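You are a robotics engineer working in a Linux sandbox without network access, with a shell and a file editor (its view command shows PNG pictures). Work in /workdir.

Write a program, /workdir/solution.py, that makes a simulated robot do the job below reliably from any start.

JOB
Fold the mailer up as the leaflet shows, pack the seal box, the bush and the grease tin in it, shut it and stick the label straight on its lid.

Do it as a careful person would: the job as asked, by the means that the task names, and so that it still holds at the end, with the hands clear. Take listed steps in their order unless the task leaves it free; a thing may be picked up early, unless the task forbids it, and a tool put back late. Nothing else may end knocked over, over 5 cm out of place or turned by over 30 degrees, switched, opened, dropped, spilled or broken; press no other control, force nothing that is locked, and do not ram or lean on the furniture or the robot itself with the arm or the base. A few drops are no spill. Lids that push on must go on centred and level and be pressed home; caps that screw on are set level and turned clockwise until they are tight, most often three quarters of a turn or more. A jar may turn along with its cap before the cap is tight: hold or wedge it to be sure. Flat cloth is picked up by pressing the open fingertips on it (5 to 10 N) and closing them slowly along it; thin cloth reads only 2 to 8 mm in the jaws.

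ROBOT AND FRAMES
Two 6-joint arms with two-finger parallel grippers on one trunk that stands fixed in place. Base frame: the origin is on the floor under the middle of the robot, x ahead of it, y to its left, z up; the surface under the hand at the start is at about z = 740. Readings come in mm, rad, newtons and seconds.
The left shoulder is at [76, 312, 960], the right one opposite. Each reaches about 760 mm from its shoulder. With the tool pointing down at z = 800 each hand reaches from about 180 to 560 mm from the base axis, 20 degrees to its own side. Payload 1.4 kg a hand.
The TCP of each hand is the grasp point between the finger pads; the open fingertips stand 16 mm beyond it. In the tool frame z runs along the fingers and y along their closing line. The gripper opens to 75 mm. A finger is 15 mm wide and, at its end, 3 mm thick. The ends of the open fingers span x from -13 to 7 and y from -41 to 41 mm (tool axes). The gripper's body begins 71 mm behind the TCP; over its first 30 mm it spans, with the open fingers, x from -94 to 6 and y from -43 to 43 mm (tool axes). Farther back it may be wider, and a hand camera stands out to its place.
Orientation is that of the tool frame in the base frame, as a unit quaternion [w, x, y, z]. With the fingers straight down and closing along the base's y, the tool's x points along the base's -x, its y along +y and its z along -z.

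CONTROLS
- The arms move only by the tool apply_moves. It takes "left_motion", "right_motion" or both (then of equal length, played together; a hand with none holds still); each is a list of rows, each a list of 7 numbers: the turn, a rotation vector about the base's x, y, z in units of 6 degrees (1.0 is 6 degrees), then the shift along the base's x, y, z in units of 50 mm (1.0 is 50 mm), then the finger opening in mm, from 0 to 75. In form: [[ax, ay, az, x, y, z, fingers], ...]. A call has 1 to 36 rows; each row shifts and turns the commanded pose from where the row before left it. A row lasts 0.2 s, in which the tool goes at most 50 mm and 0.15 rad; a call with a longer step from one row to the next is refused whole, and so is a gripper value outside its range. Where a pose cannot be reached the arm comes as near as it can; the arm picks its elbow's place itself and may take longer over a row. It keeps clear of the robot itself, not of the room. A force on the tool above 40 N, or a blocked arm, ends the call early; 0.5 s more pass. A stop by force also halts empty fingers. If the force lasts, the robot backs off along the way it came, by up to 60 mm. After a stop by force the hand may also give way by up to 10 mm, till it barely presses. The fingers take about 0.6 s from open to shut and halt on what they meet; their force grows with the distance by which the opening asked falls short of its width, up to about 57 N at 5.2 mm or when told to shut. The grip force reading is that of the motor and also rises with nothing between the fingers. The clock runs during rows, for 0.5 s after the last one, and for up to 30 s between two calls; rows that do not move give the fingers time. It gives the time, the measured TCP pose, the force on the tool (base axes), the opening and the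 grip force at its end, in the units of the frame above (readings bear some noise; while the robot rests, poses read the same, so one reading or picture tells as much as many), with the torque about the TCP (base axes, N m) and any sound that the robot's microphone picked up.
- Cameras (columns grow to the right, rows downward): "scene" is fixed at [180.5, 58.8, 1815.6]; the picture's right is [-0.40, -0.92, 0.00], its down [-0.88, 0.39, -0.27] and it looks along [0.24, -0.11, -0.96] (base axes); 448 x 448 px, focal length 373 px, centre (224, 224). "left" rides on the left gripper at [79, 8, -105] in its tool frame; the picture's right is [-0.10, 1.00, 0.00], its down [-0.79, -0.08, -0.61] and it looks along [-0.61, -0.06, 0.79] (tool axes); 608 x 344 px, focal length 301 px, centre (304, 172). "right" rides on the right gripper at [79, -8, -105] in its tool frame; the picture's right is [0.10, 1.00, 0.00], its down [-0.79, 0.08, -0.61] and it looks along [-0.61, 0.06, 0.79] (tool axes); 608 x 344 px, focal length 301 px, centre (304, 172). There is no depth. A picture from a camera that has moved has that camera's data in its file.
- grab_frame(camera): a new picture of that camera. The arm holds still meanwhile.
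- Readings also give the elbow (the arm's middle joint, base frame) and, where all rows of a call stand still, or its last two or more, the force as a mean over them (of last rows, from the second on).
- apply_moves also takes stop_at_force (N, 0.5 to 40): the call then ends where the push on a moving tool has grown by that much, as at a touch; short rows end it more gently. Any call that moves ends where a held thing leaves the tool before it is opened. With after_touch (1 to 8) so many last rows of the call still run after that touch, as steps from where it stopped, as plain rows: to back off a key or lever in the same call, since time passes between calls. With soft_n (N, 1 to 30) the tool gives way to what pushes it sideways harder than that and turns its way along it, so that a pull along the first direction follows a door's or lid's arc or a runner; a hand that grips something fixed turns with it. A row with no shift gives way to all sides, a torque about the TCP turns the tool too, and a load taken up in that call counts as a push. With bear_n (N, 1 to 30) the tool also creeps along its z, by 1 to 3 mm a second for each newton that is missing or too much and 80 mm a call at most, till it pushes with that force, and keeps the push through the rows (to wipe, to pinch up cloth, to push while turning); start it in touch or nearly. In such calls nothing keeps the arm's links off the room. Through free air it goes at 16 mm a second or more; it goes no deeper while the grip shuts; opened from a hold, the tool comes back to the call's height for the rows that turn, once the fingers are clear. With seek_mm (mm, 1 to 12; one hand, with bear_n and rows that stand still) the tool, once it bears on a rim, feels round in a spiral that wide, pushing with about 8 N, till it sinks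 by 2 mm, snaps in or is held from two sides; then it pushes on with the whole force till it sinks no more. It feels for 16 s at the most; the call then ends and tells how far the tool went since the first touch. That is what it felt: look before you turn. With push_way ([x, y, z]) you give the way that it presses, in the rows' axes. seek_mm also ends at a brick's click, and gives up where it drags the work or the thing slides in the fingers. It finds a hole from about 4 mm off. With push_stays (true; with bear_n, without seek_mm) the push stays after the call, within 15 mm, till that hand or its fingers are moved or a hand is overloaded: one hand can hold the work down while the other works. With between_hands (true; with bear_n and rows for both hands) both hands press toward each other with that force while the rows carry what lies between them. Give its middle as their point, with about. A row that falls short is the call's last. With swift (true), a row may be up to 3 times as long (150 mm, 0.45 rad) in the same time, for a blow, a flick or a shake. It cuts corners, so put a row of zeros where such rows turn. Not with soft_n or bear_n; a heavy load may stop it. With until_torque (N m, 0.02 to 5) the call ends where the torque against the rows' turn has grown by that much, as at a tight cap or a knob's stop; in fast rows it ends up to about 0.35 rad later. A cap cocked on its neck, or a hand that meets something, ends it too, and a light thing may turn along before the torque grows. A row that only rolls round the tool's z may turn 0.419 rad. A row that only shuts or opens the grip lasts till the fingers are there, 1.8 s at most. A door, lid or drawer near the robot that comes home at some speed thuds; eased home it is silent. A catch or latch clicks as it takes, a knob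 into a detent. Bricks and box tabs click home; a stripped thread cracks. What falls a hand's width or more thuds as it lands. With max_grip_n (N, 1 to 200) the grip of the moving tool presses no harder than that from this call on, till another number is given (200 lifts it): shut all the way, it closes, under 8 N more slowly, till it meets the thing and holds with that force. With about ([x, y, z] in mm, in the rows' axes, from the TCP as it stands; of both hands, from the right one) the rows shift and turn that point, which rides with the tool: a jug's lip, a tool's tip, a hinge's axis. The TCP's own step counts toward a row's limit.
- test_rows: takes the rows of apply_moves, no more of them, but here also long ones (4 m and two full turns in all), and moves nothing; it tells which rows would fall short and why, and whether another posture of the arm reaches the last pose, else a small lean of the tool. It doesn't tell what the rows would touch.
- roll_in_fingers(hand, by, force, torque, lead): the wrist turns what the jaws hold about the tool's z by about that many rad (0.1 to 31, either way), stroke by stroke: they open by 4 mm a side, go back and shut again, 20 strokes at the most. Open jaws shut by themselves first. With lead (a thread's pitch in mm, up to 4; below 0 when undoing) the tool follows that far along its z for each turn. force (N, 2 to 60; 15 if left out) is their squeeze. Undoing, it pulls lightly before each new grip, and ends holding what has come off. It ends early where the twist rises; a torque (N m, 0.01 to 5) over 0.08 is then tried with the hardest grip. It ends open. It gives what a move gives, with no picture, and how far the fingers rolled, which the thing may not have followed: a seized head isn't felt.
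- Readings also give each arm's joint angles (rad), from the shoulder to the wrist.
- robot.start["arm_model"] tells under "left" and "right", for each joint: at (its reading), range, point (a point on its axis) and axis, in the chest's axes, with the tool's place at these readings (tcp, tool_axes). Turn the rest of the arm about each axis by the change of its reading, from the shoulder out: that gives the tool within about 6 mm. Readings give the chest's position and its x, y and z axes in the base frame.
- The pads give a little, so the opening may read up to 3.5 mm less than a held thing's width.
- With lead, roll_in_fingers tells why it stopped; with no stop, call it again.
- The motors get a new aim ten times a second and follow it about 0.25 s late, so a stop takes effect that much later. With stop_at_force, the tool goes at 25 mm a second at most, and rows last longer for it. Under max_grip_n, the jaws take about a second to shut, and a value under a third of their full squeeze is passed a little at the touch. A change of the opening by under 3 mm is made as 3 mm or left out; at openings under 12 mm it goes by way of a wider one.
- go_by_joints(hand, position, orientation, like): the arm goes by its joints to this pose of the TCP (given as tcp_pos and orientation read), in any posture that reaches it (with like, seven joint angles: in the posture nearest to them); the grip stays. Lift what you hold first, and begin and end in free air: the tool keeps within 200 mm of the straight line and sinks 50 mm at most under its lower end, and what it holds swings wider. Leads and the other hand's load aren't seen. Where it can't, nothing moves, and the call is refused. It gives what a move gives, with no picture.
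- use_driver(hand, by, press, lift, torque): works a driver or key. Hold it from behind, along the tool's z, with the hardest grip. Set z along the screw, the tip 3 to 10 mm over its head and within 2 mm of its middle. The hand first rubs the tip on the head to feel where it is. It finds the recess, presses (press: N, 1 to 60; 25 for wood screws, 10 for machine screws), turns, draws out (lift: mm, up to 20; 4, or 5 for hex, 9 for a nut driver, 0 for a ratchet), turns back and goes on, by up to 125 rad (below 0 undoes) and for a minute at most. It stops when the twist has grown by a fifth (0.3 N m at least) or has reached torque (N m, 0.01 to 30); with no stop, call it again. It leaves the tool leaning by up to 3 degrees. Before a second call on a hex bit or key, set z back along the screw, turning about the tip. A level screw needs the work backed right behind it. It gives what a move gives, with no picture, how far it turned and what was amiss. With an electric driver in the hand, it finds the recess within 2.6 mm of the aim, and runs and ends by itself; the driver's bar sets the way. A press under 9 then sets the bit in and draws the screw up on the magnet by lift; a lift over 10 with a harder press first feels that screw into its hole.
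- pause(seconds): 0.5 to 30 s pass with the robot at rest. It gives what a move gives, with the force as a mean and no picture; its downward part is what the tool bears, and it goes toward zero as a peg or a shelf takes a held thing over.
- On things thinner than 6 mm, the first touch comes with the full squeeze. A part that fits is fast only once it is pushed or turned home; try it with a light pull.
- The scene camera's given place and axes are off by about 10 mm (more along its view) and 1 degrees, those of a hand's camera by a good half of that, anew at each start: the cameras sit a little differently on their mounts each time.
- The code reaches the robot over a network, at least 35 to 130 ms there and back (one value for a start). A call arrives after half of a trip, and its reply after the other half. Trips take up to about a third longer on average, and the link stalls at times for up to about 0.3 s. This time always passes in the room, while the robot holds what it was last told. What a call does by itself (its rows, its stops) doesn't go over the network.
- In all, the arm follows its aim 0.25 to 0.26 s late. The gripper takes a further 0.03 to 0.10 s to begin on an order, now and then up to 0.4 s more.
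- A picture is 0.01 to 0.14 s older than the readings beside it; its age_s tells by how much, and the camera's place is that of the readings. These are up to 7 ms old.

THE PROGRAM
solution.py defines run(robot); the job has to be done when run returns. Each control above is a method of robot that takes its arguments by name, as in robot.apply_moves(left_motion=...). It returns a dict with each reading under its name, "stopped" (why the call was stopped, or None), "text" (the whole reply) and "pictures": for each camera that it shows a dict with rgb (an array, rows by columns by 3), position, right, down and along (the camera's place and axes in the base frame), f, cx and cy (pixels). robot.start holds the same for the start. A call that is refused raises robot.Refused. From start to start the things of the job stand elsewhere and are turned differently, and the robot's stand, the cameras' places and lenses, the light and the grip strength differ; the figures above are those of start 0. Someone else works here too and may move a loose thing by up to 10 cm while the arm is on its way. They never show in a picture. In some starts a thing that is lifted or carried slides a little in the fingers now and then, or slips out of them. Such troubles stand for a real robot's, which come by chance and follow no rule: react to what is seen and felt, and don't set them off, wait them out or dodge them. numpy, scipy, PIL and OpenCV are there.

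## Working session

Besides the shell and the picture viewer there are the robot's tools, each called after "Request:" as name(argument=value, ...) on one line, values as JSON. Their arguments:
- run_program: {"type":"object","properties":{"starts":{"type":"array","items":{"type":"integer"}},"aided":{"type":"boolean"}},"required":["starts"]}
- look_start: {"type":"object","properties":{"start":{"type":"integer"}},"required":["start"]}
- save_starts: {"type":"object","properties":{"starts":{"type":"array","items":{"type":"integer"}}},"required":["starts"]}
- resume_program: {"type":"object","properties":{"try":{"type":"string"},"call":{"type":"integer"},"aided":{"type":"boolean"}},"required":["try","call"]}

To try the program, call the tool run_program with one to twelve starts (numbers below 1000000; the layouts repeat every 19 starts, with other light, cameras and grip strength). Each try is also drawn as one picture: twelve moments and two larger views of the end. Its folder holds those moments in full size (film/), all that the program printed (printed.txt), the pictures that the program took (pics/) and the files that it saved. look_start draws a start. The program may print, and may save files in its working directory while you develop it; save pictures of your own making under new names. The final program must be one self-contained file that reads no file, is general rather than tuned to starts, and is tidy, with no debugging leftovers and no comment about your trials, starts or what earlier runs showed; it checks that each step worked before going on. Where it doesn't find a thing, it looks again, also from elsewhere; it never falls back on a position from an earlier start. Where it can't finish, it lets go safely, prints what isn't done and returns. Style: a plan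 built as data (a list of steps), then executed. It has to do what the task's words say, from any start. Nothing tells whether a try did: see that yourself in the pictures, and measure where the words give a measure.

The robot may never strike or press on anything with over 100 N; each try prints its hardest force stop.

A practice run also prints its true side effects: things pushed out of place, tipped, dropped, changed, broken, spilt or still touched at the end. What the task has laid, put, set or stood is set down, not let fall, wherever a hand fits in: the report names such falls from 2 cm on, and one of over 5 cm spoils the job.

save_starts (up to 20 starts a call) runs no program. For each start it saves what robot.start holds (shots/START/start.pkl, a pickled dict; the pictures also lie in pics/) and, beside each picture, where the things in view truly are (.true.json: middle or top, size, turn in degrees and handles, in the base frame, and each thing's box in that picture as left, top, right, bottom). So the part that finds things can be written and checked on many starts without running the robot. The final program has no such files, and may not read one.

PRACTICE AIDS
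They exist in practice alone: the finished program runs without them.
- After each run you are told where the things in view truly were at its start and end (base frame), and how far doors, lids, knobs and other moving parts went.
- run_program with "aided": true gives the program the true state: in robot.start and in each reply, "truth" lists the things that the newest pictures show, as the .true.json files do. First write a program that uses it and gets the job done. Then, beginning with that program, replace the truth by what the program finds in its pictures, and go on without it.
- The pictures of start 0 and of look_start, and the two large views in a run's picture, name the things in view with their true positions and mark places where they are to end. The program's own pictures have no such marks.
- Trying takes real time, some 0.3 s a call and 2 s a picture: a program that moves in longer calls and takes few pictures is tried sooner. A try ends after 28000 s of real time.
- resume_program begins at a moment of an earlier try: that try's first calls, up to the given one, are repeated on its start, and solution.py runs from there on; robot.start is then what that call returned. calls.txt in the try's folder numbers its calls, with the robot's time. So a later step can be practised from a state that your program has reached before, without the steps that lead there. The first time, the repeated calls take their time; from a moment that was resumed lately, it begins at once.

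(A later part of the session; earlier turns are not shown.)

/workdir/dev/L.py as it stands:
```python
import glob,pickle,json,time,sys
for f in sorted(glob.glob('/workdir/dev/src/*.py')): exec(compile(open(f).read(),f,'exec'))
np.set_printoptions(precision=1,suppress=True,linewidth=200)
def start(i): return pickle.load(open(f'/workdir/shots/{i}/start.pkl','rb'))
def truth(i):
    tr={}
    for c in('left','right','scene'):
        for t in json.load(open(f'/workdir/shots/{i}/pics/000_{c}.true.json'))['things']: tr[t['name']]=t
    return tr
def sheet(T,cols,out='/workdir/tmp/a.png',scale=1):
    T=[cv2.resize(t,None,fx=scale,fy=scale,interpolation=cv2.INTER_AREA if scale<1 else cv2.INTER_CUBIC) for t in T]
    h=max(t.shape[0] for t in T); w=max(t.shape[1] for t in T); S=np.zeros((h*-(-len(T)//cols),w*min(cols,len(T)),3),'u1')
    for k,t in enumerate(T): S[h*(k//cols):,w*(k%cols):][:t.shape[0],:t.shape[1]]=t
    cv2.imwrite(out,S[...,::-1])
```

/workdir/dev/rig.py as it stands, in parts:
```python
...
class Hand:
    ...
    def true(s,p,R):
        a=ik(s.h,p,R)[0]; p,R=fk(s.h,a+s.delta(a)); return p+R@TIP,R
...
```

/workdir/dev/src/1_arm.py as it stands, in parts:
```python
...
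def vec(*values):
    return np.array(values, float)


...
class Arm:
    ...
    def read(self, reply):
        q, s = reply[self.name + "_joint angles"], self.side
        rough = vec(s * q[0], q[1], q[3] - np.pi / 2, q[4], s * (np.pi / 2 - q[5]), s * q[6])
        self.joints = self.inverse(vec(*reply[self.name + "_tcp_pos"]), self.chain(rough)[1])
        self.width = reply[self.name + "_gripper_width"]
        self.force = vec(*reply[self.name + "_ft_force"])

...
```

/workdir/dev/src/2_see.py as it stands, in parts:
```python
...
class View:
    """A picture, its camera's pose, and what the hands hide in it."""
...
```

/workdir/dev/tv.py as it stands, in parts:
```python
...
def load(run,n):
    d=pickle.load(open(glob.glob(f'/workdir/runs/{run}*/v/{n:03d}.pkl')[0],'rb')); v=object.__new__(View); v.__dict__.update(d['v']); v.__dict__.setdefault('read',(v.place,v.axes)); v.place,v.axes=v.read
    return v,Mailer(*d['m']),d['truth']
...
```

View /workdir/tmp/a.png

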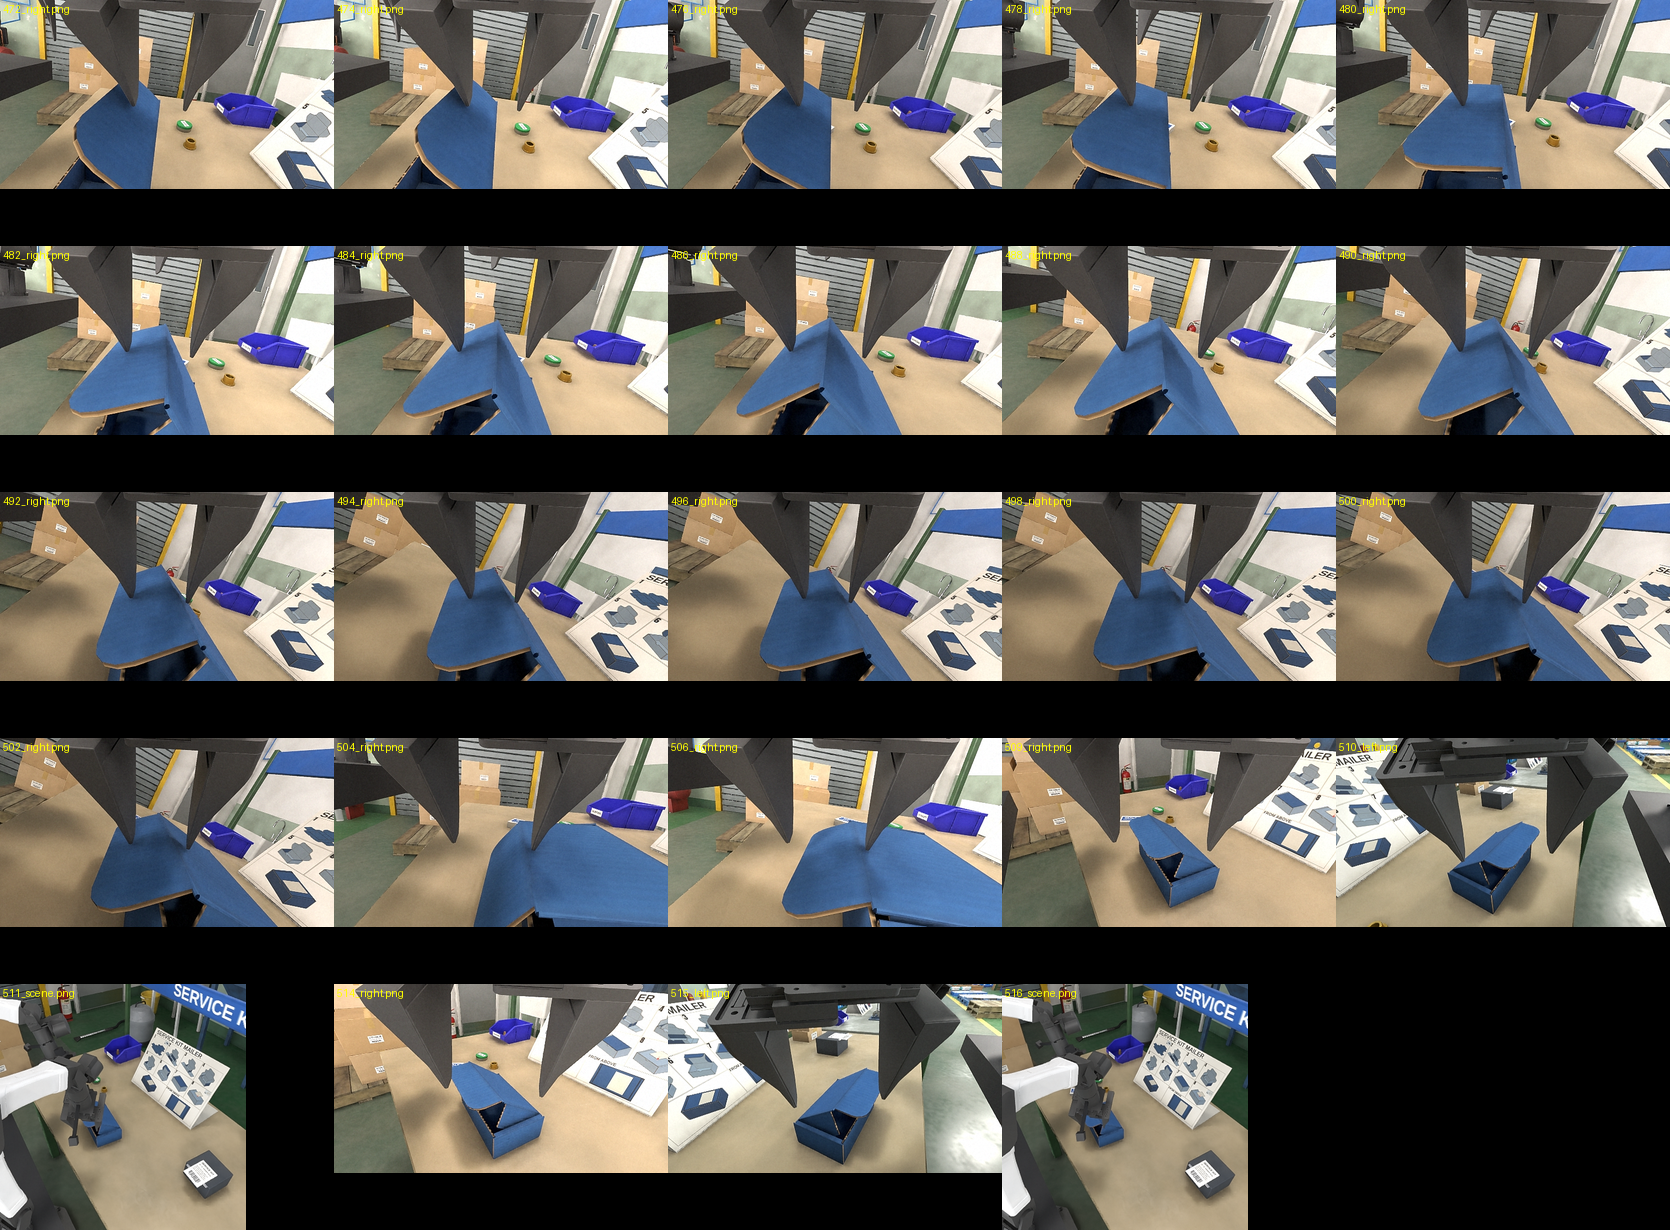

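```bash
cd /workdir; cat > tmp/c1.py <<'E'
exec(open('/workdir/dev/L.py').read())
R={}
for i in range(19):
    S=start(i); T=truth(i)
    for cam,p in S['pictures'].items():
        v=View(p,vec(*p['position']),np.c_[p['right'],p['down'],p['along']],[]); im=cv2.GaussianBlur(p['rgb'].astype(np.float32),(0,0),.8)+8
        A=np.log(im[...,0]/im[...,1]); B=np.log(im[...,1]/im[...,2]); G=im.mean(2)
        tan=(A>0)&(A<.25)&(B>.12)&(B<.5)
        if tan.mean()>.1:
            a0,b0,g0=np.median(A[tan]),np.median(B[tan]),np.median(G[tan]); R.setdefault('table',[]).append((a0,b0,g0,np.std(A[tan]),np.std(B[tan]),np.percentile(G[tan],3)/g0))
            for t in json.load(open(f'/workdir/shots/{i}/pics/000_{cam}.true.json'))['things']:
                if t['name'] in('bush','grease tin','seal box','label') and cam!='scene':
                    l,tp,r,b=t['box']; s=np.s_[max(tp,0):b,max(l,0):r]; a,bb,g=A[s].ravel(),B[s].ravel(),G[s].ravel()
                    if len(a)<200: continue
                    k={'bush':np.argsort(-bb)[:len(a)//4],'grease tin':np.argsort(a)[:len(a)//3],'seal box':np.argsort(bb)[:len(a)//8],'label':np.argsort(-g)[:len(a)//4]}[t['name']]
                    R.setdefault(t['name'],[]).append((np.median(a[k]),np.median(bb[k]),np.median(g[k]),np.median(a[k])-a0,np.median(bb[k])-b0,np.median(g[k])/g0))
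np.set_printoptions(precision=2)
for k,v in R.items(): print(k,len(v)); print(np.percentile(v,(0,10,50,90,100),axis=0))
E
python3 tmp/c1.py; python3 - <<'E'
import cv2,numpy as np,json
T=[]
for i in range(19):
  for c in('left','right'):
    im=cv2.imread(f'/workdir/shots/{i}/pics/000_{c}.png')
    for t in json.load(open(f'/workdir/shots/{i}/pics/000_{c}.true.json'))['things']:
        if t['name'] in('bush','grease tin','seal box'):
            l,tp,r,b=t['box']; x,y=(l+r)//2,(tp+b)//2
            if 45<x<563 and 45<y<299: T.append((t['name'],cv2.resize(im[y-45:y+45,x-45:x+45][::-1,::-1],(150,150),interpolation=cv2.INTER_CUBIC)))
T=[t for n,t in sorted(T,key=lambda t:t[0])][:40]; T+=[T[0]*0]*(-len(T)%10)
cv2.imwrite('/workdir/tmp/a.png',np.vstack([np.hstack(T[k:k+10]) for k in range(0,len(T),10)]))
E
```

```text
Traceback (most recent call last):
  File "/workdir/tmp/c1.py", line 13, in <module>
    l,tp,r,b=t['box']; s=np.s_[max(tp,0):b,max(l,0):r]; a,bb,g=A[s].ravel(),B[s].ravel(),G[s].ravel()
             ~^^^^^^^
KeyError: 'box'
Traceback (most recent call last):
  File "<stdin>", line 8, in <module>
KeyError: 'box'
```

View /workdir/tmp/a.png

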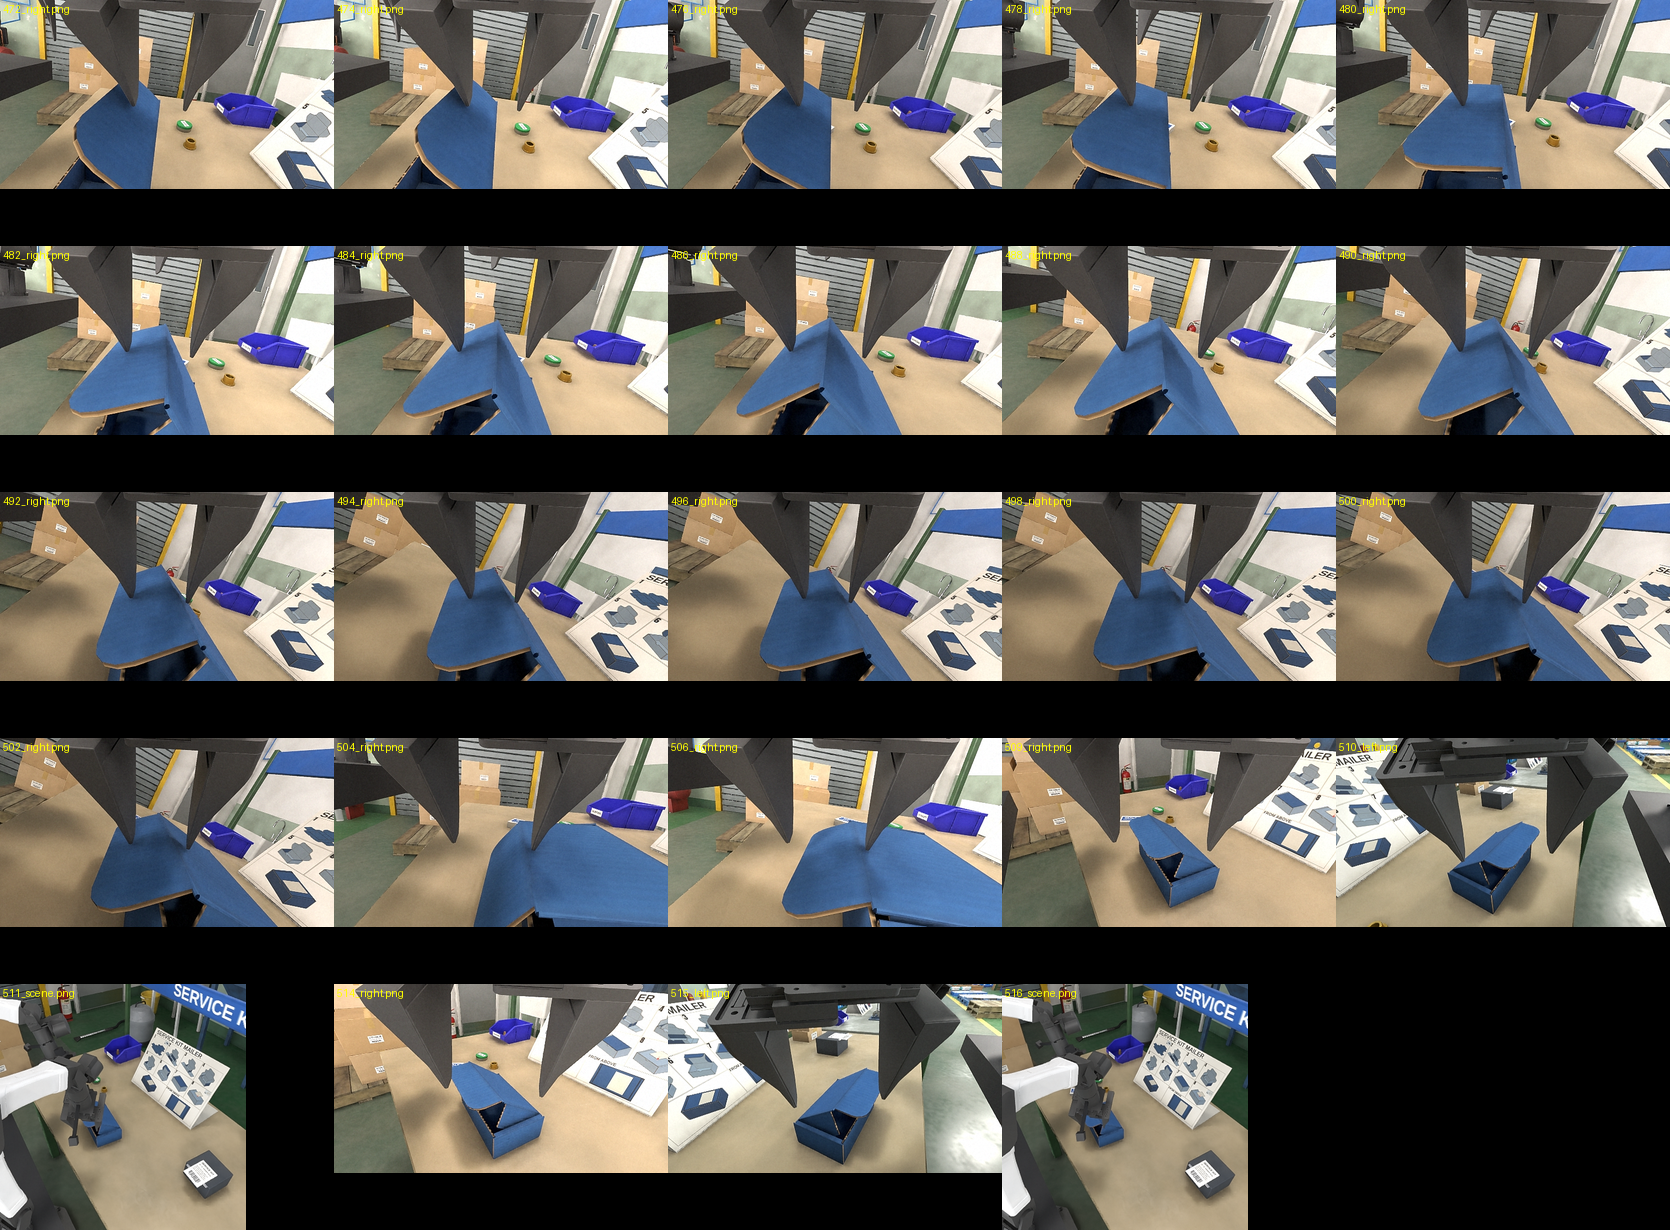

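```bash
cd /workdir; ls; ls dev dev/src; wc -l dev/src/*; cat dev/src/1_arm.py
```

```text
__pycache__
dev
pics
runs
shots
solution.py
start0
tmp
dev:
L.py
ba.py
base.py
colfit.py
cu.py
dp.py
dry.py
e1.py
e10.py
e11.py
e12.py
e2.py
e3.py
e4.py
e5.py
e6.py
e7.py
e8.py
e9.py
err.py
err2.py
fake.py
fing.py
harness.py
hs.py
hv.py
kin.py
kin0.py
last.sh
lib.py
mk.sh
ops.py
rc.py
reach.py
rect.py
rect2.py
rig.py
sheet.py
src
stiff.py
t1.py
tips.py
top.py
tv.py
x1.py
x2.py
x3.py
x4.py
x5.py
zoom.py

dev/src:
1_arm.py
2_see.py
3_cell.py
4_fold.py
5_lid.py
  259 dev/src/1_arm.py
  350 dev/src/2_see.py
  219 dev/src/3_cell.py
  318 dev/src/4_fold.py
  115 dev/src/5_lid.py
 1261 total
"""Fold a roll-end mailer, pack three parts in it, shut it and label it.

Lengths are in mm, forces in N and angles in degrees, but for the arms' joints (rad).
The mailer's own frame has its origin under the middle of its floor, u to the right,
v toward the lid and z up. Moves are written for its right side and mirrored for the left.
"""
import re
from collections import namedtuple
from itertools import product

import cv2
import numpy as np
from scipy.ndimage import map_coordinates
from scipy.optimize import least_squares
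from scipy.spatial.transform import Rotation

TABLE = 740.0
RIGHT, LEFT = 1, -1
NAME = {RIGHT: "right", LEFT: "left"}


class Trouble(Exception):
    """A step did not go as it should."""


# ---------------------------------------------------------------- geometry

def vec(*values):
    return np.array(values, float)


UP = vec(0, 0, 1)


def sind(angle):
    return np.sin(np.radians(angle))


def cosd(angle):
    return np.cos(np.radians(angle))


def rx(angle):
    c, s = cosd(angle), sind(angle)
    return np.array([[1, 0, 0], [0, c, -s], [0, s, c]])


def ry(angle):
    c, s = cosd(angle), sind(angle)
    return np.array([[c, 0, s], [0, 1, 0], [-s, 0, c]])


def rz(angle):
    c, s = cosd(angle), sind(angle)
    return np.array([[c, -s, 0], [s, c, 0], [0, 0, 1]])


def rotation(vector):
    return Rotation.from_rotvec(vector, degrees=True).as_matrix()


def turn_of(matrix):
    return Rotation.from_matrix(matrix).as_rotvec(degrees=True)


def norm(vectors):
    return np.linalg.norm(vectors, axis=-1)


def unit(vectors):
    return vectors / (norm(vectors)[..., None] + 1e-9)


def wrap(angle, period=360):
    return (angle + period / 2) % period - period / 2


def attitude(head, lean=0, tilt=0):
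    """Tool axes, fingers down, with the camera's side facing the heading `head`.

    `lean` moves the wrist toward that heading, `tilt` to the right of it, where the tool's +y is.
    """
    return rz(head) @ ry(lean) @ rx(tilt) @ np.diag([1.0, -1, -1])


# ---------------------------------------------------------------- arms

# A waypoint: the point between the fingertips, the tool's axes, the opening,
# the wrench that the tool is to exert there, and the mm per row on the way to it.
Way = namedtuple("Way", "tip axes grip load pace", defaults=(np.zeros(6), 40))

TIP = vec(0, 0, 16)
FLANGE = vec(166.3, 0, -44)
TOOL_ON_FLANGE = np.array([[0, 0, 1.0], [0, 1, 0], [-1, 0, 0]])
JOINT_RANGE = np.array([[-2.58, 2.58], [-1.535, 2.059], [-1.30, 1.483],
                        [-1.535, 1.535], [-1.535, 1.535], [-2.059, 2.059]])
JOINT_STIFFNESS = vec(80, 60, 60, 12, 12, 10)
JOINT_LAG = np.radians([0.1, 0.3, 0.17, 0.3, 0.3, 0.2])
LINK_WEIGHTS = vec(1.5, 1, 0.45, 0.4, 0.7) * 9.81e-3
# Errors of an arm: joint offsets, sag per N m, and the camera's shift and turn on its mount.
ERROR_MEAN = np.r_[np.zeros(6), 0, 0.05, 0.17, 0.8, 0.5, 0, np.zeros(6)]
ERROR_SPREAD = np.r_[1.5, 1.5, 2, 3, 2, 2, 0.01, 0.08, 0.12, 0.3, 0.3, 0.01, 6, 5, 6, 0.6, 0.6, 0.6]
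# Cross-sections of a finger from its end to its root: z, least x, thickness.
FINGER = [(16, -7, 3), (-12, -31, 9), (-57, -93, 21)]


def block(xs, ys, zs):
    return np.array(list(product(xs, ys, zs)), float)


def hand_parts(grip):
    """Corners of the hand's convex parts in tool axes, from the point between the fingertips."""
    sections = [block((x, 7), (grip / 2, grip / 2 + thick), (z,)) for z, x, thick in FINGER]
    finger = [np.r_[a, b] for a, b in zip(sections, sections[1:])]
    parts = finger + [part * (1, -1, 1) for part in finger]
    half = max(43, grip / 2 + 22)
    parts += [block((-94, 7), (-half, half), (-57, -100)), block((-77, -11), (-33, 33), (-100, -200)),
              block((66, 96), (-20, 20), (-100, -130))]
    return [part - TIP for part in parts]


def joint_margin(joints):
    return min((joints - JOINT_RANGE[:, 0]).min(), (JOINT_RANGE[:, 1] - joints).min())


class Arm:
    """One arm: its kinematics, its calibrated errors and what it was last told."""

    def __init__(self, side, start):
        self.side, self.name = side, NAME[side]
        self.shoulder = vec(60, -300 * side, 960)
        self.errors = ERROR_MEAN.copy()
        self.read(start)
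        self.restart()
        picture = start["pictures"][self.name]
        tcp, axes = self.sent
        self.camera_place = axes.T @ (picture["position"] - tcp)
        self.camera_axes = rotation(turn_of(axes.T @ np.c_[picture["right"], picture["down"], picture["along"]]))

    def chain(self, joints):
        """The TCP, the tool's axes, and a point and the direction of each joint's axis."""
        offsets = [(0, 0, 0), (20, 0, 0), (0, 0, 264), (245, 0, 60), (74, 0, 0), (0, 0, 0)]
        point, axes, points, directions = self.shoulder, np.eye(3), [], []
        for offset, axis, angle in zip(offsets, (2, 1, 1, 1, 2, 0), np.degrees(joints)):
            point = point + axes @ offset
            points.append(point)
            directions.append(axes[:, axis])
            axes = axes @ (rx, ry, rz)[axis](angle)
        return point + axes @ FLANGE, axes @ TOOL_ON_FLANGE, np.array(points), np.array(directions)

    def inverse(self, tcp, axes):
        flange = axes @ TOOL_ON_FLANGE.T
        wrist = tcp - flange @ FLANGE - self.shoulder
        swing = np.arctan2(wrist[1], wrist[0])
        local = rz(-np.degrees(swing)) @ flange
        pitch = np.arctan2(-local[2, 0], local[0, 0])
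        out, up = np.hypot(*wrist[:2]) - 20 - 74 * np.cos(pitch), wrist[2] + 74 * np.sin(pitch)
        forearm = np.hypot(245, 60)
        bend = np.arccos(np.clip((out ** 2 + up ** 2 - 264 ** 2 - forearm ** 2) / (2 * 264 * forearm), -1, 1))
        shoulder = np.arctan2(out, up) - np.arctan2(forearm * np.sin(bend), 264 + forearm * np.cos(bend))
        elbow = bend - np.arctan2(245, 60)
        return vec(swing, shoulder, elbow, pitch - shoulder - elbow,
                   np.arcsin(np.clip(local[1, 0], -1, 1)), np.arctan2(-local[1, 2], local[1, 1]))

    def gravity(self, joints):
        _, axes, points, directions = self.chain(joints)
        centres = np.r_[(points[1:4] + points[2:5]) / 2, points[4] + np.outer((20, 75), axes[:, 2])]
        arms = np.array([LINK_WEIGHTS[j - 1:] @ (centres[j - 1:] - points[j]) for j in range(1, 6)])
        return np.r_[0, arms[:, 0] * directions[1:, 1] - arms[:, 1] * directions[1:, 0]]

    def deflection(self, torques, errors):
        return np.radians(errors[:6] + errors[6:12] * torques)

    def joints_for(self, tip, axes):
        """The joint readings at which the fingertips truly have this pose."""
        true = joints = self.inverse(tip - axes @ TIP, axes)
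        for _ in range(2):
            joints = true - self.deflection(self.gravity(joints), self.errors)
        return joints

    def pose(self, joints=None):
        """Where the fingertips truly are at these joint readings (default: the present ones)."""
        joints = self.joints if joints is None else joints
        tcp, axes = self.chain(joints + self.deflection(self.gravity(joints), self.errors))[:2]
        return tcp + axes @ TIP, axes

    def camera(self, joints, torques, errors):
        tcp, axes = self.chain(joints + self.deflection(torques, errors))[:2]
        place, camera_axes = self.mount(errors)
        return tcp + axes @ place, axes @ camera_axes

    def mount(self, errors):
        return self.camera_place + errors[12:15], self.camera_axes @ rotation(errors[15:18])

    def read(self, reply):
        q, s = reply[self.name + "_joint angles"], self.side
        rough = vec(s * q[0], q[1], q[3] - np.pi / 2, q[4], s * (np.pi / 2 - q[5]), s * q[6])
        self.joints = self.inverse(vec(*reply[self.name + "_tcp_pos"]), self.chain(rough)[1])
        self.width = reply[self.name + "_gripper_width"]
        self.force = vec(*reply[self.name + "_ft_force"])

    def restart(self):
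        """Takes the measured pose as the commanded one, as the robot does after a stop."""
        self.aim, self.lag = self.joints, np.zeros(6)
        self.sent = self.chain(self.joints)[:2]
        self.goal = Way(*self.pose(), self.goal.grip if hasattr(self, "goal") else min(self.width, 75))

    def trim(self):
        """In free air: makes the next row correct most of what the arm fell short by."""
        miss = self.aim - self.joints
        share = 1.0 if np.abs(miss).max() > 0.02 else 0.6
        self.sent = self.chain(self.aim + self.lag - share * miss)[:2]

    def sample(self, ways, by_joints=False):
        """The path through these waypoints as (joints, opening, wrench), one for each row."""
        samples, last, joints = [], self.goal, self.aim
        for way in ways:
            turn = turn_of(way.axes @ last.axes.T)
            end = self.joints_for(way.tip, way.axes)
            if by_joints:
                between = [self.chain(joints + (end - joints) * k)[:2] for k in np.linspace(0, 1, 9)]
                length = 8 * max(norm(b[0] - a[0]) for a, b in zip(between, between[1:]))
                angle = 8 * max(norm(turn_of(b[1] @ a[1].T)) for a, b in zip(between, between[1:]))
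            else:
                length, angle = norm(way.tip - last.tip), norm(turn)
            count = int(np.ceil(max(1, length / way.pace, angle / min(6.5, way.pace / 3),
                                    norm((way.load - last.load)[:3]) / 3)))
            for k in np.arange(1, count + 1) / count:
                step = joints + (end - joints) * k if by_joints else self.joints_for(
                    last.tip + (way.tip - last.tip) * k, rotation(turn * k) @ last.axes)
                samples.append((step, last.grip + (way.grip - last.grip) * k,
                                last.load + (way.load - last.load) * k))
            last, joints = way, end
        return samples

    def levers(self, joints):
        """The joints' torques for each unit of a wrench at the fingertips."""
        tcp, axes, points, directions = self.chain(joints)
        return np.c_[np.cross(directions, (tcp + axes @ TIP - points) / 1000), directions]

    def wind_up(self, joints, load):
        """How far the soft joints must be told to go on for the tool to exert this wrench."""
        return self.levers(joints) @ load / JOINT_STIFFNESS

    def lacking_force(self):
        """The further force that would bring the fingertips to their goal."""
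        levers = self.levers(self.joints)[:, :3]
        return np.linalg.solve(1000 * levers.T / JOINT_STIFFNESS @ levers + np.eye(3), self.goal.tip - self.pose()[0])

    def row(self, joints, grip, load):
        self.lag = np.clip(self.lag + 2 * (joints - self.aim), -JOINT_LAG, JOINT_LAG)
        self.aim = joints
        tcp, axes = self.chain(joints + self.lag + self.wind_up(joints, load))[:2]
        turn, shift = turn_of(axes @ self.sent[1].T), tcp - self.sent[0]
        share = min(1, 8.5 / (norm(turn) + 1e-9), 49.5 / (norm(shift) + 1e-9))
        self.sent = self.sent[0] + shift * share, rotation(turn * share) @ self.sent[1]
        return [float(x) for x in (*(turn * share / 6), *(shift * share / 50), grip)]
```

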